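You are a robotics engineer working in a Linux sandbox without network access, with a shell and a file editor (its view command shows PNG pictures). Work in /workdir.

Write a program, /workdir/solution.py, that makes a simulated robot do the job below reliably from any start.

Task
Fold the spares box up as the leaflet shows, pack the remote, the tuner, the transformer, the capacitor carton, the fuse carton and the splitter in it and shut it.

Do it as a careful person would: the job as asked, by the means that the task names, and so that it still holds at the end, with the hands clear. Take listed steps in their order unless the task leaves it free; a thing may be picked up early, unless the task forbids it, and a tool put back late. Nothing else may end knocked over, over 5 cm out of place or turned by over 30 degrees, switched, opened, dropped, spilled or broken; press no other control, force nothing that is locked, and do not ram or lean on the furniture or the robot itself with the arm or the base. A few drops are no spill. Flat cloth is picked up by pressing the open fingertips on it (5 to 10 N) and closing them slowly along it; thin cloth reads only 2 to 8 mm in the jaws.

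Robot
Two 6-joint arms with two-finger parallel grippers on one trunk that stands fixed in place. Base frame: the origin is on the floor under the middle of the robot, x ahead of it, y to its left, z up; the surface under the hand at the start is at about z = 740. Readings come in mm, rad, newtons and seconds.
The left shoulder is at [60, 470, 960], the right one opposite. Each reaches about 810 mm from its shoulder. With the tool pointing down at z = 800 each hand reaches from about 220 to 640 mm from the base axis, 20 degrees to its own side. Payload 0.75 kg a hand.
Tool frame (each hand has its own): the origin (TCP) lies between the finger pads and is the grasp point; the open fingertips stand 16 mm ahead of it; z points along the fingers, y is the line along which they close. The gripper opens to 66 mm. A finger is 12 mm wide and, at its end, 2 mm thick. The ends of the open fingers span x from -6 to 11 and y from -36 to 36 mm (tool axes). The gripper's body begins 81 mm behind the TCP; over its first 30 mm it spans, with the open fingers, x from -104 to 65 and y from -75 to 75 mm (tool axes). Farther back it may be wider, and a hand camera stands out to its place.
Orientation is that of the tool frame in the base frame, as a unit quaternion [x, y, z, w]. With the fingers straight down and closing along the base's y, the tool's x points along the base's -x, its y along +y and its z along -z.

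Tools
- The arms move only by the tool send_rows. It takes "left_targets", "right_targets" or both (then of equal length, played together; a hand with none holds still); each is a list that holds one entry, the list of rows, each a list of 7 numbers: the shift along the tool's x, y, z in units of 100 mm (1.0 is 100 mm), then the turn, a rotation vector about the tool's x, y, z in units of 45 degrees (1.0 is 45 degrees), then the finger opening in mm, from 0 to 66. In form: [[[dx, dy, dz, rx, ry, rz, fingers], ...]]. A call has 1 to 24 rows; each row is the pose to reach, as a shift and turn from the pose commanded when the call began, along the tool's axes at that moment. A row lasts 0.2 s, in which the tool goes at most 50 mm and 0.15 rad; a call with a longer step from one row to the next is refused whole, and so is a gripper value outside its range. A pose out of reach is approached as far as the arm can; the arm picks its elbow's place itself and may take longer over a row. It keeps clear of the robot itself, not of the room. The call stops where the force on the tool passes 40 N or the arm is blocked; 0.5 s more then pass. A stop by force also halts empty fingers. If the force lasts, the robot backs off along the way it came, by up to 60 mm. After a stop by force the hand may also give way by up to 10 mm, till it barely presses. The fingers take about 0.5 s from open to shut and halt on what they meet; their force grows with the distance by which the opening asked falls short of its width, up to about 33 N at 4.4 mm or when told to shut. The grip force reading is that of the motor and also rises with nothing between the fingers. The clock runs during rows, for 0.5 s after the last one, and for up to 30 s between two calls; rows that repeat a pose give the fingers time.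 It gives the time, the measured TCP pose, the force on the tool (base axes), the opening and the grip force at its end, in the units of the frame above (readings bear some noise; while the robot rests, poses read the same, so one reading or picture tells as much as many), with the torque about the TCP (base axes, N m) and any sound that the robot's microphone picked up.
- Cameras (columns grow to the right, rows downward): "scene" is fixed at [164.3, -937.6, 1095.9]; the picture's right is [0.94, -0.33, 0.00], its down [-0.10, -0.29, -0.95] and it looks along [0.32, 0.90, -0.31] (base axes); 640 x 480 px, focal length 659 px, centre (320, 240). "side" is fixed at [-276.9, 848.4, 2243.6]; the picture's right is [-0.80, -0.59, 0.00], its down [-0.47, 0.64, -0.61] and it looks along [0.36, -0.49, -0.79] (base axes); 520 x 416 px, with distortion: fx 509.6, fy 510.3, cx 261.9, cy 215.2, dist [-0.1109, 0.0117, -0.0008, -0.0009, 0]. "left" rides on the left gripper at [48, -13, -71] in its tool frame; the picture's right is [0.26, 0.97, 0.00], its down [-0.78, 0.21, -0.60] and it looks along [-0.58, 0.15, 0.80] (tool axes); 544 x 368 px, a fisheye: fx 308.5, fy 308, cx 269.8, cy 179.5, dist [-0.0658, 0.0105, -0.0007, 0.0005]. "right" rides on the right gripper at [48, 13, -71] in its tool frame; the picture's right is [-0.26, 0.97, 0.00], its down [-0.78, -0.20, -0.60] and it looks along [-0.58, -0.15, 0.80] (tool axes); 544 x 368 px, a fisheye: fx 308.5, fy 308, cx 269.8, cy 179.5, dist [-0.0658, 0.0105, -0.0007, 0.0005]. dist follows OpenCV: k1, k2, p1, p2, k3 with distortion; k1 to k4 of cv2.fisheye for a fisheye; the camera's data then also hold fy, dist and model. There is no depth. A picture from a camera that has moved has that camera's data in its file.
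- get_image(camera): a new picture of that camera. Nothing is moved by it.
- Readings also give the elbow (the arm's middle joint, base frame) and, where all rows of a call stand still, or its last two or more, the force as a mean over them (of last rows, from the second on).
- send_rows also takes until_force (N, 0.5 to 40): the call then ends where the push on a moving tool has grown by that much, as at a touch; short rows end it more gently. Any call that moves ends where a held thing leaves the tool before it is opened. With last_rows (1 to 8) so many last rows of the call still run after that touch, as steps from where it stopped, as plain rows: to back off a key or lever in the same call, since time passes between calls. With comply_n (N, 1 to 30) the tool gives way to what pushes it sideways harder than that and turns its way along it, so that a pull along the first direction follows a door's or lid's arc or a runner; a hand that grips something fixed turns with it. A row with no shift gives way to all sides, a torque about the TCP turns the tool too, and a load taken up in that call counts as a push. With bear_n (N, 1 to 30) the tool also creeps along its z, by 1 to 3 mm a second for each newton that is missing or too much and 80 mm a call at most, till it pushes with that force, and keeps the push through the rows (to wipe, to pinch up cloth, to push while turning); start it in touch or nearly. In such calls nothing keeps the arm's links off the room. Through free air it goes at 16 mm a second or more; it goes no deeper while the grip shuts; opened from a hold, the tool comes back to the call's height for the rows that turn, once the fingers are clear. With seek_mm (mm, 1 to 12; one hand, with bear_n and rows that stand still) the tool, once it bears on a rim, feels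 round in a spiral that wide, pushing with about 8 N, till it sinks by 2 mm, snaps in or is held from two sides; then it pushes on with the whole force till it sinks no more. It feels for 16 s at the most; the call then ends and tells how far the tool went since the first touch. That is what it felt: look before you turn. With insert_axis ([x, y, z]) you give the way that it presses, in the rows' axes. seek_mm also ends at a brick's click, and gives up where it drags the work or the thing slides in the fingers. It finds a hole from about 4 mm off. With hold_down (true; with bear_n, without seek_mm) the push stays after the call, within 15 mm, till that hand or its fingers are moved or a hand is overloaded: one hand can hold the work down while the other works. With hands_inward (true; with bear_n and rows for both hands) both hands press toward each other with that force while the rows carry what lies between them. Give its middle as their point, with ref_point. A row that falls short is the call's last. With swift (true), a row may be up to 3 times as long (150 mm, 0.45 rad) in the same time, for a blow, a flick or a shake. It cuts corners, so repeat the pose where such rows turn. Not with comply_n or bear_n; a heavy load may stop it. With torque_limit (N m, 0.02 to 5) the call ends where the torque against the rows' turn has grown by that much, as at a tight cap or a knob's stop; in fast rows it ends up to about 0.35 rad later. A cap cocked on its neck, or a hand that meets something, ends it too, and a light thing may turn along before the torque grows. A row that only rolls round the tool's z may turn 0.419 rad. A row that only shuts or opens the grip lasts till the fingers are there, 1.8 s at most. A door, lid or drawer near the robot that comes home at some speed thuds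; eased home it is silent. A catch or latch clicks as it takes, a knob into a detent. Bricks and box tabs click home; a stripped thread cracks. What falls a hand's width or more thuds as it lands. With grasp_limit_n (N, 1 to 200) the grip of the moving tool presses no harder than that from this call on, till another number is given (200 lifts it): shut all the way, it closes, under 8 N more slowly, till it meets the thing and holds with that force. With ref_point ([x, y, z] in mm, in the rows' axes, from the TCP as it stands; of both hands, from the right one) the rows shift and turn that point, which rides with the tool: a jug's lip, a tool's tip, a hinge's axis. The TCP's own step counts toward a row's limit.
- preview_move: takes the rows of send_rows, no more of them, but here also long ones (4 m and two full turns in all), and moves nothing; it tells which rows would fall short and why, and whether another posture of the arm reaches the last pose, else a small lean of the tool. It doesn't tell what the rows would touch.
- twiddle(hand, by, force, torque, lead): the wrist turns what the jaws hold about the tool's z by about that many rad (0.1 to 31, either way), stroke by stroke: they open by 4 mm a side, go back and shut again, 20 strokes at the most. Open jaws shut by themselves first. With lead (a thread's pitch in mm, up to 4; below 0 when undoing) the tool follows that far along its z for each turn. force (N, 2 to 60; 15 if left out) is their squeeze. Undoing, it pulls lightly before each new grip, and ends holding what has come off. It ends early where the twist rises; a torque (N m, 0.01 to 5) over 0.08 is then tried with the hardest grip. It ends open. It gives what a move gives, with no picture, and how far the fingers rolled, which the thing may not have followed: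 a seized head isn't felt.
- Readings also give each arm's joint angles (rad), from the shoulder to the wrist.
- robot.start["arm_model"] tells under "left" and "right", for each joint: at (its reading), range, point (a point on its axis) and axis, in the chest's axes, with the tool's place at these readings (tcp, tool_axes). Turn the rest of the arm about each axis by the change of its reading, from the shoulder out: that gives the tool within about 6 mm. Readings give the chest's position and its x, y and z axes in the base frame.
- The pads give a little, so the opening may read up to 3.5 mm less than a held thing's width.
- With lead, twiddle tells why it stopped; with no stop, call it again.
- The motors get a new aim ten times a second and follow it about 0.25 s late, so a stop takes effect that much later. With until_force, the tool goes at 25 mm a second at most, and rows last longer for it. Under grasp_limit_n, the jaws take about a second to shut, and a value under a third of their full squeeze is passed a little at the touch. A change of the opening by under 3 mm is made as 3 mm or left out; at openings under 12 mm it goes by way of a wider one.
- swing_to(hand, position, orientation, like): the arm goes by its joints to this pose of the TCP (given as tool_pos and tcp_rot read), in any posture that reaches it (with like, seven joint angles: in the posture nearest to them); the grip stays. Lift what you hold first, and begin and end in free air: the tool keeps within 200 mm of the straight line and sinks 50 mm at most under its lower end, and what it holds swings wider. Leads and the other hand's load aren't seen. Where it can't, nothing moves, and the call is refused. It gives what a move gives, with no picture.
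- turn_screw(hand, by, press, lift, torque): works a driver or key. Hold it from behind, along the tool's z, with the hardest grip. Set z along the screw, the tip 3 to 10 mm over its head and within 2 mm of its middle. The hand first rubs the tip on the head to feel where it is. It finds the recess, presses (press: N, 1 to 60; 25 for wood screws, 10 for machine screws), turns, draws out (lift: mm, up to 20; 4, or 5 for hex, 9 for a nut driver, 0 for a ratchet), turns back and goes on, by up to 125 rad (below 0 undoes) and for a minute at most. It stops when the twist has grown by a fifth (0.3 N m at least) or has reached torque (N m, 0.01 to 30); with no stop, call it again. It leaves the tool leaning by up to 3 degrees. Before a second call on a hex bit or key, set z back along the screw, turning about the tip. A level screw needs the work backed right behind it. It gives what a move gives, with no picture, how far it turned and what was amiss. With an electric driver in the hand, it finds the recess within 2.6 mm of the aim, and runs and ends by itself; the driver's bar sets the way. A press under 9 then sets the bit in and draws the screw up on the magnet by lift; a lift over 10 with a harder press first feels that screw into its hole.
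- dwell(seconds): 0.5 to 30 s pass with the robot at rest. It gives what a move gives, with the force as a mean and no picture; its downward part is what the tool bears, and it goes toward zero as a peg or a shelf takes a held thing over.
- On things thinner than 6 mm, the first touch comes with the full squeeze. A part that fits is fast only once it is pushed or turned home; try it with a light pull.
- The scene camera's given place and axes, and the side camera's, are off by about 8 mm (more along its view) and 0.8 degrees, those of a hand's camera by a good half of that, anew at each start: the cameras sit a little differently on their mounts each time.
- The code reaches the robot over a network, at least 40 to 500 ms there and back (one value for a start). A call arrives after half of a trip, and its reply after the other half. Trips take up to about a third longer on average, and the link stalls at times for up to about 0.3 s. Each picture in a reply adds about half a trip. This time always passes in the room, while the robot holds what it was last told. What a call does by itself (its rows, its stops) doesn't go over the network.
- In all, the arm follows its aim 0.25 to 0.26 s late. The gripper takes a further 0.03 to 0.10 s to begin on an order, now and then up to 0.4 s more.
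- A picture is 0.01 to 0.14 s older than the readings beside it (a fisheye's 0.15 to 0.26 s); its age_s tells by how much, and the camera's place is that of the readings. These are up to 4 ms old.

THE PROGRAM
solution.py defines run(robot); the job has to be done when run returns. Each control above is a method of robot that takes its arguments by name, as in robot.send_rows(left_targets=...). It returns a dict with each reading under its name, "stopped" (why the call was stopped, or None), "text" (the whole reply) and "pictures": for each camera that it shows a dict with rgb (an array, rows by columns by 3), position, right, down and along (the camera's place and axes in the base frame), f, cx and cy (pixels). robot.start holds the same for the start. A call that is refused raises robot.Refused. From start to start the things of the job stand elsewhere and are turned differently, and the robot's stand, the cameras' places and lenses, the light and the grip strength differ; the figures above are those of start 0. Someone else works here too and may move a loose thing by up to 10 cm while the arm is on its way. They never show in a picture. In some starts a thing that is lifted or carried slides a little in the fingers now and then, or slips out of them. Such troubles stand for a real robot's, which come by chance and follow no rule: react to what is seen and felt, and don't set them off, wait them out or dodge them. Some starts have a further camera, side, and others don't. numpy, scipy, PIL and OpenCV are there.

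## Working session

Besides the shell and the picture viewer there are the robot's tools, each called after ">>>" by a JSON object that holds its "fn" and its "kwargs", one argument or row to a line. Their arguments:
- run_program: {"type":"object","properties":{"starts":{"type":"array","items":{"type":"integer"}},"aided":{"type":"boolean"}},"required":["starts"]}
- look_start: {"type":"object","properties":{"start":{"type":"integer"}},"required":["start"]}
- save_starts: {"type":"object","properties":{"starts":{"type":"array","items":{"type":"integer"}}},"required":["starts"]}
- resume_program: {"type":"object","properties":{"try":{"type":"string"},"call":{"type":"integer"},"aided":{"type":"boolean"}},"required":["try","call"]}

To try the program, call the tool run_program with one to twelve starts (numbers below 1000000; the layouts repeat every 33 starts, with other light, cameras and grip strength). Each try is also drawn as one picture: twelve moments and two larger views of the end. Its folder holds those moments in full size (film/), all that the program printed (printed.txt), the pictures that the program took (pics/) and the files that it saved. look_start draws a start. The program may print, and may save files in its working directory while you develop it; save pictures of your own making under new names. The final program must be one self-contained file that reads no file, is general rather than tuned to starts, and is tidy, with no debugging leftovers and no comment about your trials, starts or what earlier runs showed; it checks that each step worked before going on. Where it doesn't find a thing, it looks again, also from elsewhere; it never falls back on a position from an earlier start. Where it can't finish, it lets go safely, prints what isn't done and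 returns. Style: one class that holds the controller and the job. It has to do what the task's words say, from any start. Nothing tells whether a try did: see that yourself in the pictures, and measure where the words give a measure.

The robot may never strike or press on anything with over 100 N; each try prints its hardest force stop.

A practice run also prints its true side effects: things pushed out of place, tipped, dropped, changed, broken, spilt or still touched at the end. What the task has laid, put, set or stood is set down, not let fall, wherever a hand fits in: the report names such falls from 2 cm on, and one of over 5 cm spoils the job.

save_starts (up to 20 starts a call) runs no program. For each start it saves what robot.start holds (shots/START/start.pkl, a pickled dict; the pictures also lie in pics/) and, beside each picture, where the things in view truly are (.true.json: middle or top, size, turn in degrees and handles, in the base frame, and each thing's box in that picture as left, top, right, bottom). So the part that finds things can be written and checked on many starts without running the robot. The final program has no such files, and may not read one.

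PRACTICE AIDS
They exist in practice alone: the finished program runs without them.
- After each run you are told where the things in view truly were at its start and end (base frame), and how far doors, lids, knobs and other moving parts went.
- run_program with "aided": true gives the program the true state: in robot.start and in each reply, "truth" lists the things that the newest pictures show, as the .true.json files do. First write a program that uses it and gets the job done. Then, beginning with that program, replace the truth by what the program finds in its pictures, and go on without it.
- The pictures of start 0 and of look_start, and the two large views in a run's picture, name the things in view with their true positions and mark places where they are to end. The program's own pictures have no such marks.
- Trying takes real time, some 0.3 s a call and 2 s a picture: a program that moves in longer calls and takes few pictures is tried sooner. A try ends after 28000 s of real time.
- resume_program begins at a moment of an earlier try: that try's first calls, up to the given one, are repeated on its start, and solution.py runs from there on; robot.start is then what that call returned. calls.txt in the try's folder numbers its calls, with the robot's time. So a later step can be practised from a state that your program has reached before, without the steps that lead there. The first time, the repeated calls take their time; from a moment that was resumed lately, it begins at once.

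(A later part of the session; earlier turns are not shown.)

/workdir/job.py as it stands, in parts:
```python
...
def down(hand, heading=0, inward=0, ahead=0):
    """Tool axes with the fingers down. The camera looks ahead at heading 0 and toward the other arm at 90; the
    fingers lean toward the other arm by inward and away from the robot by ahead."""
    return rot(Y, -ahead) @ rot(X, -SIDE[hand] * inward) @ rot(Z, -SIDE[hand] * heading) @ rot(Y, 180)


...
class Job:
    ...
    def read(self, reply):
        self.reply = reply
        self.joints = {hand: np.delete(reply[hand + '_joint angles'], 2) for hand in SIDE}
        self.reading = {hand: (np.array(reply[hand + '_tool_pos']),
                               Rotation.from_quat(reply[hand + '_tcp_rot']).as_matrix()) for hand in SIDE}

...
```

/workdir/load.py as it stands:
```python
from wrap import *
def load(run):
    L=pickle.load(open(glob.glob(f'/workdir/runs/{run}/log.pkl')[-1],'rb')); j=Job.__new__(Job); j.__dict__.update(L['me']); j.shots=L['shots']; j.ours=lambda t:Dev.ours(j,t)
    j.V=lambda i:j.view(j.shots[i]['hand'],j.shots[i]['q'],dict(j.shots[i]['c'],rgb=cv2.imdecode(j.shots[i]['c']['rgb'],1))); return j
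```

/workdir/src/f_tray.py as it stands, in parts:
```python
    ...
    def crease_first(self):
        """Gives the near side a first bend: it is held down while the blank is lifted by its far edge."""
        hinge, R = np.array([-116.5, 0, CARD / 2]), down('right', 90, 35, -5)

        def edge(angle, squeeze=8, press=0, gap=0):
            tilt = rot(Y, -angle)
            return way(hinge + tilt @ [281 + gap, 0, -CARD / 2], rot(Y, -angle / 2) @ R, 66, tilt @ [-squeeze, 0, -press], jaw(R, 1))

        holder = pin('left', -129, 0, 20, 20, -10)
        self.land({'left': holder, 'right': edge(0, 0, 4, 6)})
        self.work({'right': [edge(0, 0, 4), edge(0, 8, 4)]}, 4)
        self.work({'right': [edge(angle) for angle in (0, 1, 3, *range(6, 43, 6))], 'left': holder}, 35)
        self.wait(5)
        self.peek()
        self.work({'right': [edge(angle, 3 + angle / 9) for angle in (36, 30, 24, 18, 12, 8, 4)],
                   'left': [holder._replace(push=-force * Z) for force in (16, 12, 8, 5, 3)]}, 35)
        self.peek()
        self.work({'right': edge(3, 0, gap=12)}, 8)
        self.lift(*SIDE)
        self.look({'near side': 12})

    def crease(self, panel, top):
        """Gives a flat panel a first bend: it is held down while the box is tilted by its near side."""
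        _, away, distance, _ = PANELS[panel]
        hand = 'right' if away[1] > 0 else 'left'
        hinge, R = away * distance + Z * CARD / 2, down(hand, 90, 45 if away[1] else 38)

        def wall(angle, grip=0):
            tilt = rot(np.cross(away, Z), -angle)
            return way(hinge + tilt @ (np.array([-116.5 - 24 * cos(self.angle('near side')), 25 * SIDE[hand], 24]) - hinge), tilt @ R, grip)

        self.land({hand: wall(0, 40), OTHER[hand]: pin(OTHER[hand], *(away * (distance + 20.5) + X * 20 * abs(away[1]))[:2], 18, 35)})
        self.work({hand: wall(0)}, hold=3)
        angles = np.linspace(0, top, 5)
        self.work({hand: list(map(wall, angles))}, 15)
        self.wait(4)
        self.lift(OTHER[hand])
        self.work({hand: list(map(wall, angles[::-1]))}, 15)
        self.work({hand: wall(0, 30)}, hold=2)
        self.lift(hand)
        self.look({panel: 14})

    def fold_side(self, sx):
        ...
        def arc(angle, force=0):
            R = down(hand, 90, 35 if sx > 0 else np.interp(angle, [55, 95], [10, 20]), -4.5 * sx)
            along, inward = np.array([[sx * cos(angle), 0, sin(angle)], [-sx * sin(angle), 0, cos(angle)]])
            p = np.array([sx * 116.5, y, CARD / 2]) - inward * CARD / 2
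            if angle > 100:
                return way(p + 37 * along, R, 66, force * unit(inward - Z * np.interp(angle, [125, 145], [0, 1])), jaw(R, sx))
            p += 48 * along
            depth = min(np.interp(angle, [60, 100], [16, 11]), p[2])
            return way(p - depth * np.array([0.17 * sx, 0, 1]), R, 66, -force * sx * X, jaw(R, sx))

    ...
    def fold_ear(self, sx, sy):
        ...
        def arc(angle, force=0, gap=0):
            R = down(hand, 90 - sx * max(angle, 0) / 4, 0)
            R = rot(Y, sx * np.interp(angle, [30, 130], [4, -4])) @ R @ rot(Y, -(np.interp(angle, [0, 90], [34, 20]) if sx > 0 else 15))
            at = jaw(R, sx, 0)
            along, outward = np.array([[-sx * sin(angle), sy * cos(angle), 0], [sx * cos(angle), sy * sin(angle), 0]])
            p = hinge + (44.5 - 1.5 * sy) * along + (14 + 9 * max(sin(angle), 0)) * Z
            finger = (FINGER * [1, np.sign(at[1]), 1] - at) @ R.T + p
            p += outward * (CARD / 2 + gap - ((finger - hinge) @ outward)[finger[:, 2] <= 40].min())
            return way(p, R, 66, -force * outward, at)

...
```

View /workdir/start0/pics/000_scene.png

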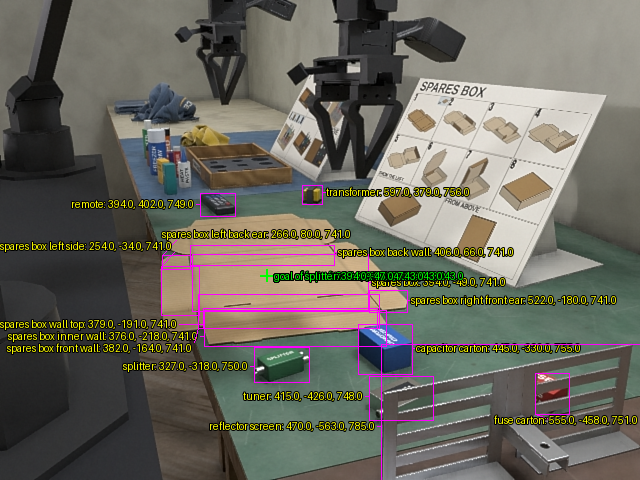

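```bash
cd /workdir && for r in 050_start3 050_start27 050_start5 050_start26; do echo "== $r"; ./lq $r | grep -vE "KEPT" | tail -32 | cut -c1-150; done; cat reach.py
```

```text
== 050_start3
57 share 0.85 (396,-43,37) mat 212.0 -436.0 536.0 foot 600.0 rem(296,432,57) e2 tun(508,-396,12) e2 tra(412,396,-84) e5 cap(640,-276,3) e10 fus(324,-3
63 LOOK drag 0.71 (397,-43,37) err [0.5 0. 0. ]
65 m l (-2,202,17) e(-2,2,1) g0 r (-2,-36,14) e(-2,4,-1) g0
66 m l (-3,202,2) e(-3,2,-1) g0 r (-4,-38,2) e(-4,2,0) g0
67 m l (-8,196,1) e(-8,-4,-2) g0 r (6,-46,3) e(6,-6,0) g0
68 m l (1,200,2) e(1,0,-1) g0 r (0,-43,3) e(0,-3,0) g0
73 LOOK drag 0.13 (412,-61,7) err [-13.7 -11.3 -14.6]
75 m l (-1,199,17) e(-1,-1,1) g0 r (2,-42,16) e(2,-2,0) g0
76 m l (-4,202,1) e(-4,2,-1) g0 r (-2,-42,3) e(-2,-2,0) g0
77 m l (-8,194,2) e(-8,-6,-1) g0 r (8,-48,3) e(8,-8,0) g0
78 m l (0,198,2) e(0,-2,-1) g0 r (-10,-35,3) e(-10,5,0) g0
79 m l (3,200,1) e(3,0,-2) g0 r (-4,-40,2) e(-4,0,0) g0
80 m l (5,202,1) e(5,2,-1) g0 r (-1,-42,2) e(-1,-2,0) g0
81 m l (4,201,1) e(4,1,-1) g0 r (0,-41,3) e(0,-1,1) g0
86 LOOK drag 0.15 (418,-58,6) err [-17. -13.5 -12.8]
88 m l (3,201,14) e(3,1,-2) g0 r (-2,-41,15) e(-2,-1,-1) g0
89 m l (-2,203,1) e(-2,3,-2) g0 r (-4,-43,2) e(-4,-3,-1) g0
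90 m l (-9,198,1) e(-9,-2,-1) g0 r (9,-46,3) e(9,-6,0) g0
91 m l (-3,199,1) e(-3,-1,-1) g0 r (-5,-37,2) e(-5,3,0) g0
92 m l (2,202,1) e(2,2,-1) g0 r (-7,-35,3) e(-7,5,0) g0
93 m l (3,201,2) e(3,1,-1) g0 r (-6,-35,3) e(-6,5,0) g0
94 m l (5,201,2) e(5,1,-1) g0 r (5,-46,2) e(5,-6,0) g0
99 LOOK drag 0.16 (423,-56,5) err [-16.6 -13. -13.2]
100 FAILED first the right hand cannot reach [592. -40. 830.]
== 050_start27
57 share 0.82 (376,-18,19) mat 200.0 -432.0 536.0 foot 560.0 rem(480,452,15) e4 tun(488,-368,-45) e6 tra(512,360,84) e5 cap(396,-388,78) e5 fus(648,-1
63 LOOK drag 0.79 (376,-17,18) err [-0.5 1. -0.1]
65 m l (0,199,16) e(0,-1,1) g0 r (-3,-38,17) e(-3,2,2) g0
66 m l (-4,203,0) e(-4,3,-3) g0 r (-2,-41,3) e(-2,-1,1) g0
67 m l (-7,198,1) e(-7,-2,-1) g0 r (0,-38,4) e(0,2,2) g0
68 m l (-4,198,1) e(-4,-2,-2) g0 r (1,-39,4) e(1,1,1) g0
69 m l (3,202,1) e(3,2,-1) g0 r (0,-40,4) e(0,0,1) g0
70 m l (3,203,1) e(3,3,-2) g0 r (0,-41,5) e(0,-1,2) g0
71 m l (4,202,1) e(4,2,-1) g0 r (1,-42,5) e(1,-2,2) g0
76 LOOK drag 0.93 (407,-46,9) err [-1.2 1. -0.1]
78 m l (0,201,16) e(0,1,0) g0 r (1,-41,15) e(1,-1,0) g0
79 m l (0,204,0) e(0,4,-2) g0 r (-1,-42,4) e(-1,-2,1) g0
80 m l (-8,198,0) e(-8,-2,-2) g0 r (5,-42,4) e(5,-2,2) g0
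81 m l (-1,199,1) e(-1,-1,-1) g0 r (3,-42,4) e(3,-2,2) g0
82 m l (-1,200,1) e(-1,0,-2) g0 r (2,-41,4) e(2,-1,2) g0
87 LOOK drag 0.94 (410,-54,5) err [-1.3 0.2 -0.2]
89 m l (-1,199,15) e(-1,-1,0) g0 r (0,-39,15) e(0,1,-1) g0
90 m l (-3,202,0) e(-3,2,-2) g0 r (-2,-41,4) e(-2,-1,1) g0
91 m l (-7,198,1) e(-7,-2,-2) g0 r (6,-43,4) e(6,-3,2) g0
92 m l (-2,200,0) e(-2,0,-2) g0 r (3,-43,4) e(3,-3,2) g0
93 m l (2,202,1) e(2,2,-2) g0 r (-6,-36,5) e(-6,4,2) g0
94 m l (3,201,1) e(3,1,-1) g0 r (-6,-37,4) e(-6,3,2) g0
95 m l (4,201,1) e(4,1,-1) g0 r (1,-42,4) e(1,-2,2) g0
100 LOOK drag 0.94 (412,-54,3) err [-1. 0. -0.9]
102 FAILED first the right hand cannot reach [582. -46. 753.]
== 050_start5
75 m l (145,406,70) e(-2,1,1) g51
76 m l (13,386,219) e(-1,1,-1) g65
76 . tuner 0.3 right
77 m r (-121,-340,292) e(-1,-1,2) g65
78 m r (-77,-242,148) e(-4,0,-2) g65
80 . tuner 0.2 right
81 m r (-54,-238,57) e(-5,0,-2) g59
82 m r (-53,-238,38) e(-3,0,-1) g59
83 m r (-51,-238,3) e(-2,1,-1) g59
84 m r (-51,-238,2) e(-1,0,-2) g37
85 m r (-49,-238,47) e(1,0,-2) g37
86 m r (-49,-238,63) e(0,0,-2) g37
87 m r (-141,-253,62) e(0,1,-3) g37
88 m r (-142,-253,61) e(-1,1,-3) g37
89 m r (-140,-252,14) e(1,2,-2) g37
90 m r (-143,-254,3) e(-2,0,0) g37
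91 m r (-144,-255,4) e(-3,-1,0) g47
92 m r (-142,-255,70) e(0,-1,1) g47
93 m r (-142,-255,70) e(0,-1,1) g47
94 m r (-90,-288,221) e(0,-1,1) g65
99 LOOK drag 0.73 (405,-43,9) err [-0. -0.4 -0.1]
101 m l (-2,199,16) e(-2,-1,0) g0 r (-2,-40,16) e(-2,0,1) g0
102 m l (-2,204,0) e(-2,4,-3) g0 r (-4,-42,1) e(-4,-2,-2) g0
103 m l (-7,201,-1) e(-7,1,-3) g0 r (1,-41,1) e(1,-1,-1) g0
104 m l (-3,201,0) e(-3,1,-3) g0 r (1,-42,1) e(1,-2,-1) g0
109 LOOK drag 0.79 (411,-52,6) err [-0.4 -0.4 0.1]
111 m l (0,203,14) e(0,3,-2) g0 r (0,-40,16) e(0,0,0) g0
112 m l (-1,202,0) e(-1,2,-3) g0 r (-2,-42,1) e(-2,-2,-2) g0
113 m l (-6,199,0) e(-6,-1,-2) g0 r (5,-45,2) e(5,-5,-1) g0
114 m l (0,201,0) e(0,1,-2) g0 r (-1,-42,1) e(-1,-2,-1) g0
119 LOOK drag 0.79 (411,-54,4) err [-0.6 -0.5 -0.5]
121 FAILED first the right hand cannot reach [581. -42. 792.]
== 050_start26
57 share 0.78 (294,-78,-5) mat 160.0 -536.0 436.0 foot 584.0 rem(388,340,12) e1 tun(520,-328,24) e6 tra(520,320,-84) e2 cap(388,-416,78) e2 fus(296,-4
58 . transformer 1.2 left
59 m l (-13,475,290) e(-2,0,0) g65
60 m l (183,443,147) e(0,0,-3) g65
62 . transformer 0.6 left
63 m l (187,417,58) e(0,-3,-1) g56
64 m l (189,416,39) e(1,-4,0) g56
65 m l (187,418,4) e(-1,-2,0) g56
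66 m l (186,418,3) e(-1,-2,-1) g35
67 m l (187,418,45) e(0,-2,-4) g35
68 m l (185,418,62) e(-2,-2,-3) g35
69 m l (191,419,64) e(-1,0,-1) g35
70 m l (189,419,63) e(-2,0,-1) g35
71 m l (191,418,16) e(-1,0,0) g35
72 m l (192,418,3) e(1,0,0) g35
73 m l (192,418,3) e(1,0,-1) g45
74 m l (191,419,68) e(0,0,-1) g45
75 m l (191,419,68) e(-1,0,-1) g45
76 m l (27,424,219) e(1,1,-1) g65
81 LOOK drag 0.75 (294,-78,-6) err [0.2 0.3 -0.1]
83 m l (1,200,16) e(1,0,1) g0 r (-2,-41,13) e(-2,-1,-2) g0
84 m l (-1,202,2) e(-1,2,0) g0 r (-3,-43,4) e(-3,-3,1) g0
85 m l (-8,193,3) e(-8,-7,0) g0 r (-1,-44,3) e(-1,-4,0) g0
86 m l (-5,193,3) e(-5,-7,0) g0 r (0,-43,3) e(0,-3,0) g0
87 m l (2,198,4) e(2,-2,1) g0 r (2,-40,3) e(2,0,1) g0
88 m l (3,200,2) e(3,0,0) g0 r (1,-40,2) e(1,0,0) g0
89 m l (4,201,3) e(4,1,0) g0 r (2,-39,3) e(2,1,0) g0
94 LOOK drag 0.90 (407,-52,1) err [0.2 1.1 -0.1]
97 m l (-128,-2,15) e(1,-2,-1) g0 r (175,-3,13) e(4,-3,0) g65
97 FAILED first the right hand cannot reach [578. -48. 740.]
# reach of each op over box poses (no robot)
from wrap import *
class K(Job):
    def __init__(s): s.state=np.zeros(STATE_SIZE); s.aim={h:Way(np.array([330,400*SIDE[h],1030.]),down(h,20)) for h in SIDE}; s.Q=[]; s.reply={'heard':'click'}
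    def move(s,paths,speed=25,turn=6.5,**k):
        paths={h:p if isinstance(p,list) else [p] for h,p in paths.items()}
        for row in s.samples(paths,40,15):
            for h,w in row.items(): s.Q.append((h,s.joints_for(h,w),w)); s.aim[h]=w
    def travel(s,goals,**k):
        for h,w in goals.items(): s.Q.append((h,s.joints_for(h,w),w)); s.aim[h]=w
    def wait(s,t): pass
    def look(s,e=()): pass
    def tip(s,h): return s.aim[h].p
def test(op,pose,ang={}):
    k=K(); k.state[POSE]=pose
    for n,a in ang.items(): k.state[HINGE[n]]=a
    try: op(k)
    except RuntimeError as e: return ' '+str(e)[4].upper()+'!  '
    Q=np.array([q for h,q,w in k.Q]); m=np.minimum(JOINT_HIGH-Q,Q-JOINT_LOW); m[:,4]=np.minimum(m[:,4],Q[:,4]-.15)
    return '%d:%02d '%(m.min(0).argmin(),min(m.min()*100,99))
if __name__=='__main__':
    A={'near side':88,'back wall':12}
    ops=dict(first=lambda k:k.crease_first(),sideN=lambda k:k.fold_side(-1),crF=lambda k:k.crease('far side',36),sideF=lambda k:k.fold_side(1),eNF=lambda k:k.fold_ear(-1,-1),eFF=lambda k:k.fold_ear(1,-1),eNB=lambda k:k.fold_ear(-1,1),eFB=lambda k:k.fold_ear(1,1),
      sq=lambda k:k.square_sides(),crFW=lambda k:k.crease('front wall',36),roll=lambda k:k.roll_front(),crBW=lambda k:k.crease('back wall',42),rais=lambda k:k.raise_lid())
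    print(' '*10,*('%-5s'%n for n in ops))
    for x in (375,395,420):
        for y in (-160,-130,-100,-70,-40,-10): print('%d %-6d'%(x,y),*(test(op,(x,y,0),A if n!='sideN' else {}) for n,op in ops.items()))
    A={'back wall':41}
    ops=dict(wN20=lambda k:k.fold_wing(-1),wN28=lambda k:k.fold_wing(-1,28),wF20=lambda k:k.fold_wing(1),wF28=lambda k:k.fold_wing(1,28),flap=lambda k:k.fold_flap(),shut=lambda k:k.shut())
    print(' '*10,*('%-5s'%n for n in ops))
    for x in (340,370,400):
        for y in (-130,-90,-50,-10): print('%d %-6d'%(x,y),' | '.join(' '.join(test(op,(x,y,t),A) for n,op in ops.items()) for t in (0,15,30)))
```

```bash
cd /workdir && for r in 050_start1 050_start12 050_start2 050_start30; do echo "== $r"; ./lq $r | awk '/LOOK crease front/{f=1} f{print} /LOOK roll/{f=0}' | grep -v KEPT | cut -c1-150; done
```

```text
== 050_start1
291 LOOK crease front 0.89 (400,-59,-5) err [-0.6 -1.4 -0.7] *fW=15/15
294 m l (0,52,15) e(0,2,0) g0 r (3,-208,23) e(3,0,2) g0
295 m l (-2,54,2) e(-2,4,-1) g0 r (-2,-207,7) e(-2,1,-1) g0
296 m r (-2,-86,90) e(-2,2,0) g54
297 m r (-2,-73,86) e(-2,0,0) g54 l (-2,54,1) e(-2,4,-2) g0
297 . 30 -0.0 5.0
298 m r (-1,-56,73) e(-1,2,1) g55 l (-1,54,1) e(-2,4,-1) g0
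298 . 60 0.1 5.0
299 m r (-1,-51,54) e(-1,2,1) g53 l (-1,55,1) e(-2,4,-2) g0
299 . 90 1.1 6.4
300 m r (-1,-57,36) e(-1,0,1) g47 l (-2,55,1) e(-2,5,-2) g0
300 . 120 1.0 7.1
301 m r (0,-69,22) e(0,-1,-2) g26 l (-1,54,1) e(-2,4,-1) g0
301 . 150 -1.1 6.6
302 m l (-1,55,2) e(-1,5,-1) g0 r (-1,-80,13) e(-1,6,3) g22
303 m r (-2,-81,13) e(-2,7,2) g22
304 m r (-1,-81,14) e(-1,7,3) g20
305 m r (-2,-83,16) e(-2,5,5) g22
306 m r (-2,-84,18) e(-2,4,7) g17
307 m r (-2,-84,15) e(-2,5,4) g19
308 m r (-5,-82,12) e(-5,6,1) g40
314 LOOK roll 0.70 (398,-73,-5) err [-0.4 -13.8 -0.2] *fW=51/80 *Wt=55/82 *iW=46/100
== 050_start12
301 LOOK crease front 0.89 (404,-60,-5) err [-0.1 -2. 0.7] *fW=16/16 nfe=84/89
304 m l (2,51,16) e(2,1,1) g0 r (0,-208,21) e(0,0,0) g0
305 m l (1,53,3) e(1,3,1) g0 r (0,-207,8) e(0,1,0) g0
306 m r (-1,-86,93) e(-1,2,3) g54
307 m r (0,-71,88) e(0,1,2) g54 l (0,53,3) e(0,3,0) g0
307 . 30 -0.5 4.8
308 m r (1,-54,76) e(1,3,4) g55 l (2,53,3) e(1,2,1) g0
308 . 60 1.8 6.1
309 m r (-1,-51,54) e(-1,2,1) g55 l (1,53,3) e(1,2,1) g0
309 . 90 1.4 7.8
310 m r (1,-56,38) e(1,1,3) g47 l (1,53,3) e(1,2,0) g0
310 . 120 3.2 10.3
311 m r (1,-58,35) e(1,0,0) g47 l (2,54,3) e(1,3,0) g0
311 . 120 -0.3 10.0
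312 m r (-1,-74,20) e(-1,-5,-4) g28 l (1,53,3) e(1,3,0) g0
312 . 150 -6.4 7.2
313 m l (1,52,3) e(1,2,1) g0 r (-3,-81,12) e(-3,5,2) g25
314 m r (-3,-84,12) e(-3,4,1) g13
315 m r (-3,-86,12) e(-3,3,1) g9
316 m r (-3,-87,11) e(-3,1,0) g9
317 m r (-3,-86,11) e(-3,2,0) g10
318 m r (-3,-87,11) e(-3,2,0) g9
319 m r (-1,-88,12) e(-1,0,1) g40
325 LOOK roll 0.88 (397,-51,-6) err [-1.1 0.4 0.1] *fW=90/86 *Wt=78/81 *iW=101/100 ffe=90/85
== 050_start2
352 LOOK crease front 0.91 (404,-58,-3) err [-0.3 -0.4 0.1] *fW=16/17
355 m l (3,53,15) e(3,3,-1) g0 r (-1,-207,16) e(-1,1,-5) g0
356 m l (0,54,2) e(0,4,0) g0 r (-1,-209,9) e(-1,-1,1) g0
357 m r (2,-87,93) e(2,1,3) g54
358 m r (1,-73,89) e(1,0,2) g54 l (0,54,3) e(0,4,0) g0
358 . 30 1.3 5.6
359 m r (2,-56,76) e(2,2,4) g55 l (1,54,3) e(0,4,0) g0
359 . 60 2.7 7.6
360 m r (2,-56,75) e(2,2,3) g55 l (1,54,3) e(1,4,0) g0
360 . 60 1.7 8.9
361 m r (1,-54,51) e(1,-1,-1) g55 l (1,53,3) e(1,3,1) g0
361 . 90 -1.3 7.3
362 m r (1,-58,37) e(1,-1,3) g46 l (0,54,3) e(1,4,0) g0
362 . 120 1.6 8.6
363 m r (1,-72,23) e(1,-4,-1) g30 l (0,54,3) e(1,3,0) g0
363 . 150 -3.4 7.1
364 m l (1,55,2) e(1,5,-1) g0 r (0,-82,14) e(0,4,4) g22
365 m r (0,-83,14) e(0,5,3) g19
366 m r (0,-88,16) e(0,0,5) g9
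367 !! heard: click, click
367 m r (0,-88,15) e(0,0,4) g9
368 m r (2,-88,13) e(2,0,2) g40
374 LOOK roll 0.81 (397,-51,-4) err [0.8 1.3 -0.6] *fW=90/87 *Wt=80/82 *iW=99/100 ffe=90/84
== 050_start30
343 LOOK crease front 0.92 (389,-54,0) err [0.9 -1.2 -0.5] *fW=16/17 nfe=84/88
346 m l (-2,50,15) e(-2,0,-1) g0 r (-2,-210,20) e(-2,-2,-1) g0
347 m l (-2,52,1) e(-2,2,-1) g0 r (2,-209,8) e(2,-1,0) g0
348 m r (0,-83,93) e(0,5,3) g54
349 m r (0,-70,88) e(0,2,2) g54 l (-1,52,2) e(-1,2,-1) g0
349 . 30 -0.5 4.8
350 m r (-1,-54,74) e(-1,4,2) g55 l (-2,52,1) e(-2,2,-1) g0
350 . 60 -0.4 4.5
351 m r (0,-49,55) e(0,4,2) g55 l (-1,52,2) e(-2,2,-1) g0
351 . 90 2.3 7.2
352 m r (0,-54,36) e(0,3,1) g46 l (-2,52,2) e(-2,2,-1) g0
352 . 120 2.5 9.2
353 m r (0,-55,35) e(0,2,0) g46 l (-2,52,2) e(-2,2,-1) g0
353 . 120 1.1 10.0
354 m r (0,-73,20) e(0,-4,-4) g30 l (-2,52,2) e(-2,2,-1) g0
354 . 150 -5.8 7.4
355 m l (-2,51,2) e(-2,1,-1) g0 r (0,-81,11) e(0,5,1) g24
356 m r (0,-82,12) e(0,6,1) g19
357 m r (0,-87,12) e(0,1,1) g9
358 !! heard: click, click
358 m r (0,-89,10) e(0,-1,-1) g9
359 m r (3,-86,13) e(3,2,2) g40
365 LOOK roll 0.91 (381,-45,-1) err [0.1 0.6 -0.2] *fW=90/88 *Wt=81/82 *iW=98/100
```

```bash
cd /workdir && for r in 050_start12 049_start0; do echo "== $r"; ./lq $r | awk '/LOOK raise/{f=1} f{print} /LOOK flap.*flap=/{f=0}' | grep -v KEPT | cut -c1-130; done; for r in 050_start12 049_start0; do echo "== $r"; ./lq $r | awk '/KEPT splitter/{f=1} f{print}' | cut -c1-130; done; for r in 050_start2 050_start30; do ./ls_ $r | grep -E "LOOK (raise|far wing|near wing|flap)"; done
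```

```text
== 050_start12
353 LOOK raise 0.80 (350,-99,0) err [-1.3 -0. 0.3]
355 m l (0,367,39) e(0,1,0) g0 r (1,-8,16) e(1,2,0) g0
356 m l (0,367,26) e(0,1,0) g0 r (-4,-12,1) e(-4,-2,-1) g0
358 m l (-2,59,206) e(-2,-1,0) g0
360 m l (-1,324,202) e(-1,0,-2) g0
361 m r (-1,-9,90) e(-1,1,0) g0
366 LOOK raise 0.66 (347,-103,0) err [-1.7 -0.5 -0.2] Wt=77/81 *bW=40/40 ffe=90/84
368 m r (-2,-11,90) e(-2,-1,0) g0
369 m r (-1,-12,15) e(-1,-2,-1) g0
370 m r (-4,-11,2) e(-4,-1,-1) g0
371 m l (148,301,170) e(-1,1,-3) g49
372 m l (138,234,118) e(-1,0,-1) g49
373 m l (139,233,118) e(0,-1,-1) g1
375 m l (91,229,125) e(3,4,-4) g3
377 m l (113,217,139) e(0,0,0) g1
378 m l (114,216,140) e(1,0,0) g25
379 m l (116,282,209) e(2,0,0) g25
380 m r (-1,-8,90) e(-1,2,0) g0
385 LOOK far wing 0.68 (346,-104,0) err [-1. -0.1 -0.2] Wt=77/81 flap=-7/-0 ffe=90/83 *fw=85/82
387 m r (1,-88,90) e(1,0,0) g39
388 m r (0,-88,37) e(0,0,0) g39
389 m r (-2,-89,23) e(-2,-1,-1) g39
390 m r (-1,-89,23) e(-1,-1,-1) g8
391 m r (1,-88,24) e(1,0,0) g8
392 m r (1,-86,24) e(1,2,0) g39
393 m r (0,-88,90) e(0,1,0) g39
397 LOOK near wing 0.61 (382,-81,-14) err [0.3 0.3 0.6] Wt=77/81 flap=-7/-0
398 m r (-1,-11,91) e(-1,-1,1) g0
399 m r (0,-10,16) e(0,0,1) g0
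400 m r (-3,-13,1) e(-3,-3,-1) g0
401 m l (-149,302,165) e(1,-2,-1) g50
402 m l (-139,235,113) e(0,-1,-1) g50
403 m l (-138,236,113) e(1,-1,-2) g1
405 m l (-94,231,121) e(-5,2,-4) g4
407 m l (-112,220,136) e(1,0,0) g1
408 m l (-114,219,137) e(-1,-1,1) g25
409 m l (-114,288,202) e(0,0,-1) g25
410 m r (-1,-8,88) e(-1,2,-2) g0
416 LOOK near wing 0.67 (379,-84,-15) err [-1.2 -0.6 -0.1] Wt=77/81 flap=-9/-0 *nw=81/81 ffe=90/83
418 m r (1,-88,89) e(1,0,-1) g39
419 m r (1,-88,37) e(1,0,0) g39
420 m r (-1,-88,23) e(-1,1,-1) g39
421 m r (-1,-88,23) e(-1,0,-1) g8
422 m r (1,-88,24) e(1,0,0) g8
423 m r (2,-85,24) e(2,3,0) g39
424 m r (0,-88,90) e(0,1,0) g39
428 LOOK flap 0.69 (373,-31,0) err [-0.5 0.4 0.1] Wt=76/81 flap=-9/-0
== 049_start0
322 LOOK raise 0.69 (350,-101,0) err [-0.3 -0.1 0.2]
324 m l (-1,363,42) e(-1,-3,0) g0 r (0,-8,17) e(0,2,1) g0
325 m l (-1,365,27) e(-1,-1,-2) g0 r (-5,-12,0) e(-5,-2,-2) g0
326 m l (1,61,202) e(1,1,-4) g0
328 m l (0,324,201) e(0,0,-3) g0
329 m r (1,-10,89) e(1,0,-1) g0
334 LOOK raise 0.58 (349,-105,-1) err [0. 0.4 -0.5] *bW=40/39
336 m r (1,-13,87) e(1,-3,-3) g0
337 m r (0,-12,13) e(0,-2,-2) g0
338 m r (-3,-14,1) e(-3,-4,-2) g0
339 m l (152,304,171) e(2,5,-2) g50
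340 m l (141,235,117) e(2,2,-2) g50
341 m l (142,234,117) e(3,1,-1) g1
343 m l (89,227,128) e(1,2,-1) g1
345 m l (113,218,140) e(0,2,0) g1
346 m l (114,218,141) e(1,2,1) g25
347 m l (113,282,209) e(-1,1,0) g25
348 m r (1,-9,91) e(1,1,1) g0
353 LOOK far wing 0.55 (346,-106,-1) err [1.6 0.3 -0.6] *fw=86/84
355 m r (-1,-88,90) e(-1,0,0) g40
356 m r (-3,-89,37) e(-3,0,0) g40
357 m r (-2,-88,22) e(-2,1,-2) g40
358 m r (-1,-88,21) e(-1,0,-3) g8
359 m r (3,-88,24) e(3,0,0) g8
360 m r (3,-87,24) e(3,1,0) g40
361 m r (3,-87,92) e(3,2,2) g40
365 LOOK near wing 0.64 (384,-80,-14) err [0.9 0.9 -0.2]
366 m r (1,-11,90) e(1,-1,0) g0
367 m r (2,-10,16) e(2,0,0) g0
368 m r (-2,-15,0) e(-2,-5,-2) g0
369 m l (-152,306,164) e(-2,-1,0) g49
370 m l (-141,239,112) e(-2,1,-1) g49
371 m l (-139,239,111) e(0,1,-2) g1
373 m l (-89,231,122) e(0,1,-1) g2
375 m l (-113,222,135) e(1,0,1) g1
376 m l (-113,222,136) e(1,0,2) g25
377 m l (-115,290,201) e(-1,-1,0) g25
378 m r (1,-9,90) e(1,1,0) g0
384 LOOK near wing 0.63 (381,-82,-15) err [0.6 -0. -0.4] flap=-7/0 *nw=84/81
386 m r (1,-86,92) e(1,2,2) g40
387 m r (0,-87,37) e(0,1,0) g40
388 m r (0,-89,24) e(0,0,0) g40
389 m r (-1,-89,23) e(-1,-1,-1) g8
390 m r (-1,-90,24) e(-1,-2,0) g8
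391 m r (0,-89,24) e(0,-1,0) g40
392 m r (1,-89,90) e(1,-1,0) g40
396 LOOK flap 0.58 (371,-32,0) err [2.2 0.5 0.1]
397 m l (-30,325,179) e(0,-2,1) g49
398 m l (-30,278,142) e(0,-1,-1) g49
399 m l (-30,278,141) e(0,-1,-1) g1
401 m l (-30,256,146) e(0,-1,3) g1
403 m l (-30,265,150) e(0,-1,2) g1
404 m l (-30,264,150) e(0,-2,2) g25
405 m l (-31,258,216) e(-1,0,2) g25
410 LOOK flap 0.56 (370,-31,0) err [1.5 0.2 -0. ] *flap=58/60
== 050_start12
564 KEPT splitter t=915
565 m l (0,356,161) e(0,0,-1) g0
567 m l (1,129,195) e(1,2,-3) g0
569 m l (11,3,111) e(11,-6,26) g0
570 m r (-2,-102,124) e(-2,-15,-10) g33
571 m r (2,-88,106) e(2,-9,-2) g33
572 m r (5,-80,92) e(5,-7,-3) g33
573 m l (0,108,41) e(0,-2,3) g0
574 m l (-1,90,41) e(-1,-3,3) g0
575 m r (-7,-58,91) e(-7,11,-2) g35 l (-1,88,41) e(-1,-5,3) g0
576 peek fW=90 Wt=76 iW=102 bW=66 lid=27 nfe=90 nbe=87 fbe=90
577 m r (-10,-51,89) e(-10,14,0) g35 l (-4,86,41) e(-4,-7,3) g0
578 peek fW=90 Wt=76 iW=102 bW=66 lid=27 nfe=90 nbe=88 fbe=90
579 m r (-12,-45,87) e(-12,16,0) g30 l (-5,82,43) e(-5,-11,5) g0
580 peek fW=90 Wt=76 iW=102 bW=67 lid=27 nfe=90 nbe=88 fbe=90
581 m r (-12,-46,77) e(-12,17,0) g30 l (-5,82,43) e(-5,-11,5) g0
582 peek fW=90 Wt=76 iW=102 bW=67 lid=27 nfe=90 nbe=88 fbe=90
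583 m r (-10,-50,66) e(-10,17,0) g30 l (-5,82,42) e(-5,-11,4) g0
584 peek fW=90 Wt=76 iW=102 bW=67 lid=27 nfe=90 nbe=88 fbe=90
585 m r (-3,-48,74) e(-3,7,-1) g30 l (-3,84,41) e(-3,-9,3) g0
586 peek fW=90 Wt=76 iW=102 bW=67 lid=27 nfe=90 nbe=88 fbe=90
587 !! heard: click, click
587 m r (-5,-53,49) e(-5,7,-1) g65
588 peek fW=90 Wt=80 iW=99 bW=67 lid=27 nfe=90 nbe=88 ffe=90
589 m r (-2,-52,63) e(-2,8,1) g66 l (1,110,38) e(1,0,0) g0
595 LOOK shut 0.54 (385,-67,0) err [-1.4 0.3 0.5] *bW=50/87 *lid=21/89 *flap=76/93
596 KEPT shut t=967
== 049_start0
529 KEPT splitter t=1056
530 m l (0,355,161) e(0,0,-3) g0
532 m l (2,131,195) e(2,3,-3) g0
534 m l (-4,4,88) e(-4,-5,2) g0
535 m r (0,-88,134) e(0,0,0) g34
536 m r (1,-80,107) e(1,-1,0) g34
537 m r (0,-74,93) e(0,-1,-2) g35
538 m l (-2,108,39) e(-2,-2,1) g0
539 m l (3,94,38) e(3,1,0) g0
540 m r (-1,-69,91) e(-1,0,-2) g35 l (0,93,38) e(0,0,0) g0
541 peek fW=90 Wt=79 iW=100 bW=90 lid=71 flap=80 nbe=90 fbe=90
542 m r (-1,-64,86) e(-1,1,-3) g32 l (1,92,38) e(1,-1,0) g0
543 peek fW=90 Wt=79 iW=100 bW=90 lid=72 flap=100 nbe=90 fbe=90
544 m r (0,-60,85) e(0,1,-2) g30 l (1,91,38) e(1,-2,0) g0
545 peek fW=90 Wt=79 iW=100 bW=90 lid=73 flap=120 nbe=90 fbe=90
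546 m r (0,-62,75) e(0,2,-2) g30 l (1,91,38) e(1,-2,0) g0
547 peek fW=90 Wt=79 iW=100 bW=90 lid=77 flap=123 nbe=90 fbe=90
548 m r (-1,-62,64) e(-1,4,-2) g30 l (0,90,39) e(0,-3,1) g0
549 peek fW=90 Wt=79 iW=100 bW=90 lid=80 flap=122 nbe=90 fbe=90
550 m r (0,-54,75) e(0,2,-1) g33 l (-3,87,38) e(-3,-6,0) g0
551 peek fW=90 Wt=79 iW=100 bW=90 lid=79 flap=96 nbe=90 fbe=90
552 m r (-4,-60,45) e(-4,0,-5) g65
553 peek fW=90 Wt=79 iW=100 bW=90 lid=91 flap=89 nbe=90 ffe=90
554 m r (1,-58,64) e(1,2,2) g65 l (-3,104,40) e(-3,-6,2) g0
560 LOOK shut 0.70 (370,-39,-1) err [1.8 1.1 -0.5] *bW=90/90 *lid=91/95 *flap=89/90
561 KEPT shut t=1122
402 LOOK raise 0.82 (350,-101,0) err [-1. 0.1 0. ]
414 LOOK raise 0.65 (352,-101,0) err [0.2 1.6 -0.1] *bW=40/43 ffe=90/84
433 LOOK far wing 0.67 (351,-103,-1) err [-0.1 1.3 0.2] ffe=90/84 *fw=86/84
445 LOOK near wing 0.69 (378,-81,-14) err [0.4 1.3 -0.5]
464 LOOK near wing 0.71 (376,-84,-15) err [1.2 0.6 0.1] flap=-6/-2 *nw=83/82 ffe=90/84
477 LOOK flap 0.67 (372,-29,0) err [1.5 1.3 0.4] flap=-6/-2
491 LOOK flap 0.68 (372,-30,0) err [0.8 1.1 0.3]/-5 *flap=59/58
393 LOOK raise 0.77 (350,-101,0) err [1. 0.7 0.1]
405 LOOK raise 0.67 (349,-103,0) err [0.7 1. -0.4] *bW=40/41
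424 LOOK far wing 0.68 (347,-105,-1) err [0.4 1.1 -0.1] *fw=86/83
436 LOOK near wing 0.65 (378,-81,-14) err [0.1 0.7 -0.5]
455 LOOK near wing 0.68 (375,-82,-15) err [-0.2 1.3 0. ] flap=-6/-1 *nw=83/82
467 LOOK flap 0.68 (372,-31,0) err [-0. 0.8 -0.3] flap=-6/-1
481 LOOK flap 0.71 (375,-32,1) err [-0.1 0.1 -0.5] *flap=58/58 fw=86/82
```

```bash
cd /workdir && python wing1.py 2>&1 | head -60; ls runs/049_start0 runs/049_start0/film | head -40
```

```text
sx -1 flip 1 | max angle at (s,d)=(136,27),(140,31),(143,32): 20:[145, 151, 153] 30:[150, 154, 156] 45:[155, 158, 159] 60:[158, 160, 161]
sx -1 flip -1 | max angle at (s,d)=(136,27),(140,31),(143,32): 20:[141, 148, 151] 30:[148, 153, 155] 45:[154, 158, 159] 60:[158, 160, 161]
sx 1 flip 1 | max angle at (s,d)=(136,27),(140,31),(143,32): 20:[141, 148, 151] 30:[148, 153, 155] 45:[154, 158, 159] 60:[158, 160, 161]
sx 1 flip -1 | max angle at (s,d)=(136,27),(140,31),(143,32): 20:[145, 151, 153] 30:[150, 154, 156] 45:[155, 158, 159] 60:[158, 160, 161]
-1 (380, -80, -15) 1 rows: slant; cols theta 0..165
   10 4:063 4:058 4:063 4:074 4:087 1:086 5:067
   20 4:050 4:034 4:048 4:073 1:089 5:079 5:055
   30 4:045 4:009 4:039 4:077 1:083 5:068 5:046
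   45 3:003   -   4:045 4:092 4:071 4:051 5:037
   60 3:033 5:002 5:059 5:074 4:046 4:021 4:005
-1 (380, -80, -15) -1 rows: slant; cols theta 0..165
   10 4:062   -   5:058 4:075 4:088 1:085 1:079
   20 4:050   -   4:047 4:073 1:088 1:078 1:070
   30 4:046   -   4:039 4:078 1:082 1:069 1:059
   45   -   4:004 4:045 4:093 1:070 4:050 4:036
   60 3:037 4:044 4:067 1:084 4:045 4:020 4:004
-1 (380, -80, 0) 1 rows: slant; cols theta 0..165
   10 4:030 4:019 4:026 4:040 4:054 4:062 5:064
   20 3:017 4:-08 4:018 4:046 4:067 5:065 5:049
   30 3:031   -   4:029 4:060 5:063 5:051 5:039
   45 2:043 5:000 5:035 5:051 5:046 5:038 5:030
   60 5:055 5:003 5:020 5:038 5:037 5:031 5:023
-1 (380, -80, 0) -1 rows: slant; cols theta 0..165
   10 4:029   -   4:025 4:041 4:055 4:063 4:069
   20 3:008 4:-11 4:019 4:047 4:068 4:079 4:087
   30 3:037 4:008 4:031 4:061 4:085 1:090 1:082
   45 2:045 4:046 4:060 4:088 1:085 1:075 1:066
   60 2:057 4:079 4:091 1:086 4:060 4:048 4:041
-1 (380, -30, 0) 1 rows: slant; cols theta 0..165
   10 2:037 4:029 4:035 4:048 4:062 4:069 5:073
   20 2:029 4:000 4:022 4:050 4:072 5:076 5:059
   30 3:009   -   4:027 4:060 5:074 5:062 5:049
   45 2:026 5:004 5:041 5:059 5:056 5:048 5:039
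   60 2:037 5:009 5:020 5:043 5:045 5:040 5:033
-1 (380, -30, 0) -1 rows: slant; cols theta 0..165
   10 2:035 5:001 4:033 4:048 4:062 4:070 4:076
   20 2:028   -   4:022 4:050 4:072 4:084 4:092
   30 3:017 4:002 4:028 4:060 4:086 1:097 1:088
   45 2:027 4:043 4:055 4:084 4:092 4:078 4:068
   60 2:039 2:067 4:084 4:093 4:066 4:052 4:042
1 (350, -100, 0) 1 rows: slant; cols theta 0..165
   10 1:050 1:054 1:062 1:072 4:057 5:044   -  
   20 1:036 1:042 1:055 1:070 4:049 4:030   -  
   30 1:018 1:024 1:044 1:066 4:050 4:018 4:-04
   45   -     -     -   1:054 4:065 4:030 4:012
   60   -     -     -   1:034 1:069 4:059 4:048
1 (350, -100, 0) -1 rows: slant; cols theta 0..165
   10 5:009 5:049 1:064 1:073 4:057 4:049 4:046
   20 5:001 5:036 1:057 1:071 4:049 4:031 4:022
   30   -   5:024 1:047 1:067 4:049 4:019 4:-02
   45   -     -   1:018 1:056 4:064 4:029 5:007
   60   -     -     -   1:038 5:066 5:038 5:002
1 (350, -30, 0) 1 rows: slant; cols theta 0..165
   10 1:056 1:061 1:071 4:078 4:063 5:026 5:008
   20 1:043 1:051 1:065 1:081 4:052 4:035 5:016
   30 1:028 1:038 1:057 1:078 4:046 4:017 4:008
   45   -     -   1:039 1:070 4:055 4:018 4:008
   60   -     -     -   1:057 4:076 4:046 4:044
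1 (350, -30, 0) -1 rows: slant; cols theta 0..165
   10 5:021 5:063 1:072 4:078 4:064 4:057 4:056
runs/049_start0:
calls.txt
film
film.png
log.pkl
log.txt
pics
printed.txt
solution.py

runs/049_start0/film:
00_161s.png
01_204s.png
02_284s.png
03_352s.png
04_425s.png
05_509s.png
06_590s.png
07_761s.png
08_916s.png
09_1089s.png
10_1109s.png
11_1123s.png
```

```bash
cd /workdir && cat > t_show.py <<'EOF'
from load import *
ims=[]
for a in sys.argv[1:]:
    run,tag=a.split(':'); j=load(run)
    idx=[i for i,s in enumerate(j.shots) if s['tag']==tag and 'after' in s][-1]
    ims.append(np.hstack([cv2.imdecode(j.shots[i]['c']['rgb'],1)[...,::-1] for i in (idx-1,idx)]))
cv2.imwrite('v/m.png',np.vstack(ims))
EOF
python t_show.py "050_start12:ear 1 -1" "050_start1:roll" "049_start0:shut"
```

```text
(no output)
```

View /workdir/v/m.png

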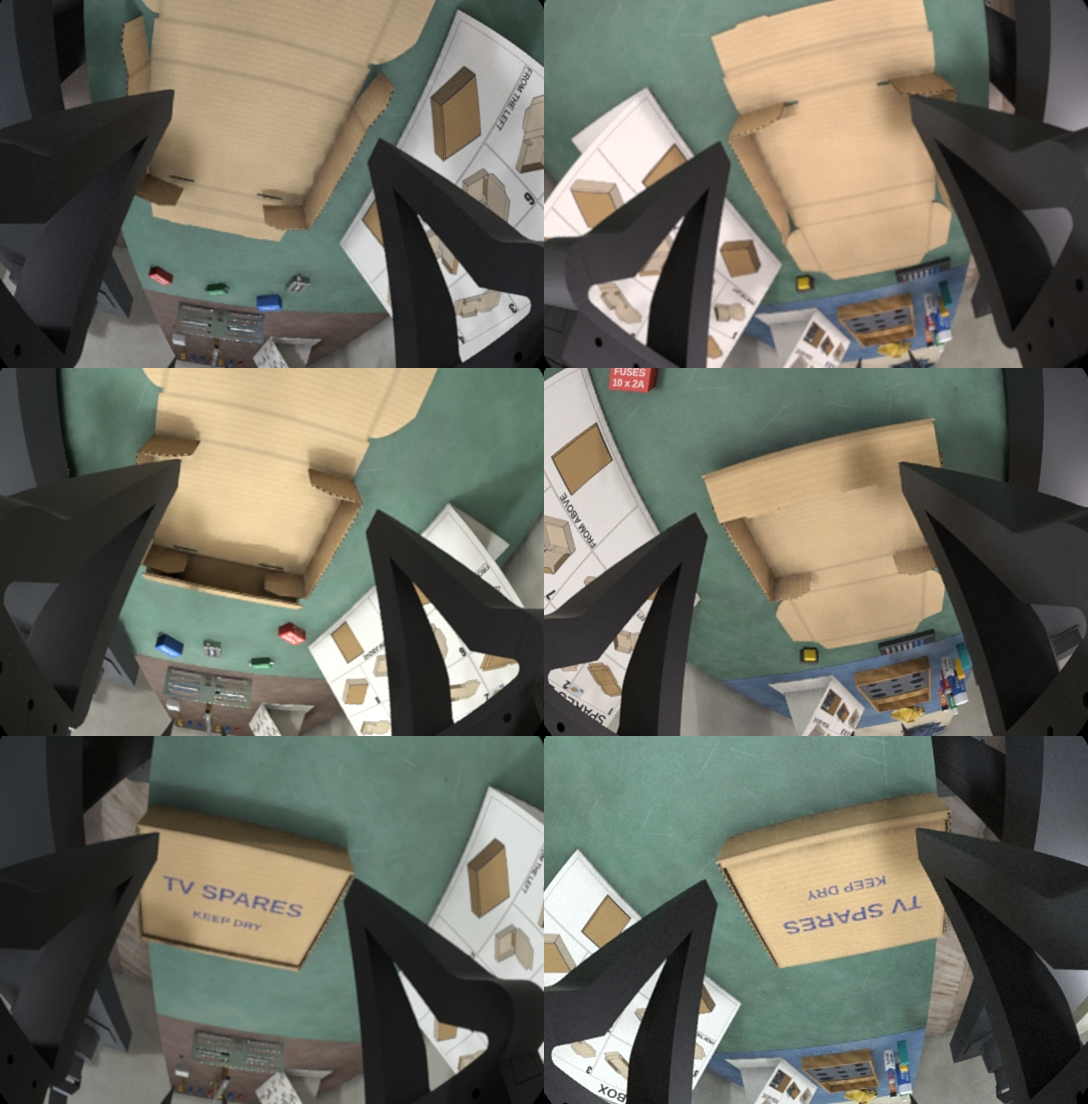

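```bash
cd /workdir && cp -r src src_050 && grep -h "share" runs/050*/log.txt | awk '{print $4,$6,$7,$8,$10}' | tr '\n' ';'; echo; python - <<'EOF'
import re
s=open('src/f_tray.py').read()
s=s.replace("down('right', 90, 35, -5)\n\n        def edge","down('right', 90, 38, -5)\n\n        def edge")
s=s.replace("tilt @ [281 + gap, 0, -CARD / 2]","tilt @ [281 + gap, -30, -CARD / 2]")
s=s.replace("holder = pin('left', -129, 0, 20, 20, -10)","holder = pin('left', -129, -30, 20, 20, -12)")
s=s.replace("np.interp(angle, [0, 90], [34, 20]) if sx > 0 else 15","np.interp(angle, [-45, 0, 90], [42, 36, 20]) if sx > 0 else 15")
s=s.replace("R = rot(Y, sx * np.interp(angle, [30, 130], [4, -4])) @ R","R = rot(Y, sx * np.interp(angle, [-30, 30, 130], [2 - 2 * sx, 4, -4])) @ R")
s=s.replace("np.interp(angle, [55, 95], [10, 20]), -4.5 * sx)","np.interp(angle, [55, 95], [10, 20]),\n                     -4.5 if sx > 0 else np.interp(angle, [20, 45], [-1.5, 4.5]))")
s=s.replace("pin(OTHER[hand], *(away * (distance + 20.5) + X * 20 * abs(away[1]))[:2], 18, 35)","pin(OTHER[hand], *(away * (distance + 20.5) + (20 * X if away[1] else -30 * Y))[:2], 18, 35)")
open('src/f_tray.py','w').write(s)
EOF
./build; python reach3.py
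```

```text
(345,-125,-3) 156.0 -584.0 388.0 584.0;(360,-199,-18) 204.0 -580.0 392.0 600.0;(326,-187,-18) 168.0 -540.0 436.0 580.0;(355,-73,-10) 160.0 -484.0 488.0 568.0;(381,-217,-7) 152.0 -636.0 336.0 576.0;(294,-78,-5) 160.0 -536.0 436.0 584.0;(376,-18,19) 200.0 -432.0 536.0 560.0;(396,-43,37) 212.0 -436.0 536.0 600.0;(369,-222,6) 160.0 -632.0 340.0 556.0;(359,-118,-17) 160.0 -532.0 440.0 568.0;(405,-43,9) 248.0 -480.0 496.0 668.0;(319,-151,16) 160.0 -536.0 440.0 624.0;
start 8 pin [np.float64(-4.744082393247368), np.float64(8.223090876607671), np.float64(24.18242537622541)]
    first  sideN  crF    sideF  eNF    eFF    eNB    eFB    sq     crFW   roll   crBW  
365 6/5    6/-3   6/-5 s 6/97   6/0    6/71   6/2    6/72   6/26   6/-12  6/96   6/-18 
375 6/8    6/-3   6/-2 s 6/99   6/0    6/81   6/4    6/82   6/28   6/-9   6/99   6/-8  
385 6/16   6/0    6/0    6/99   6/0    6/91   6/4    6/92   6/29   6/0    6/99   6/0   
395 6/26   6/0    6/10   6/99   6/4    6/99   6/4    5/99   6/35   6/9    6/99   6/8   
405 6/36   6/5    6/20   6/99   6/11   6/99   6/11   5/99   6/45   6/19   6/99   6/18  
415 5/46   6/16   6/30   6/99   6/21   6/99   6/21   4/99   6/55   6/29   6/99   6/28  
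425 3/56   6/25   6/40   4/99   6/31   6/99   6/31   4/99   6/65   6/39   6/99   6/38  
```

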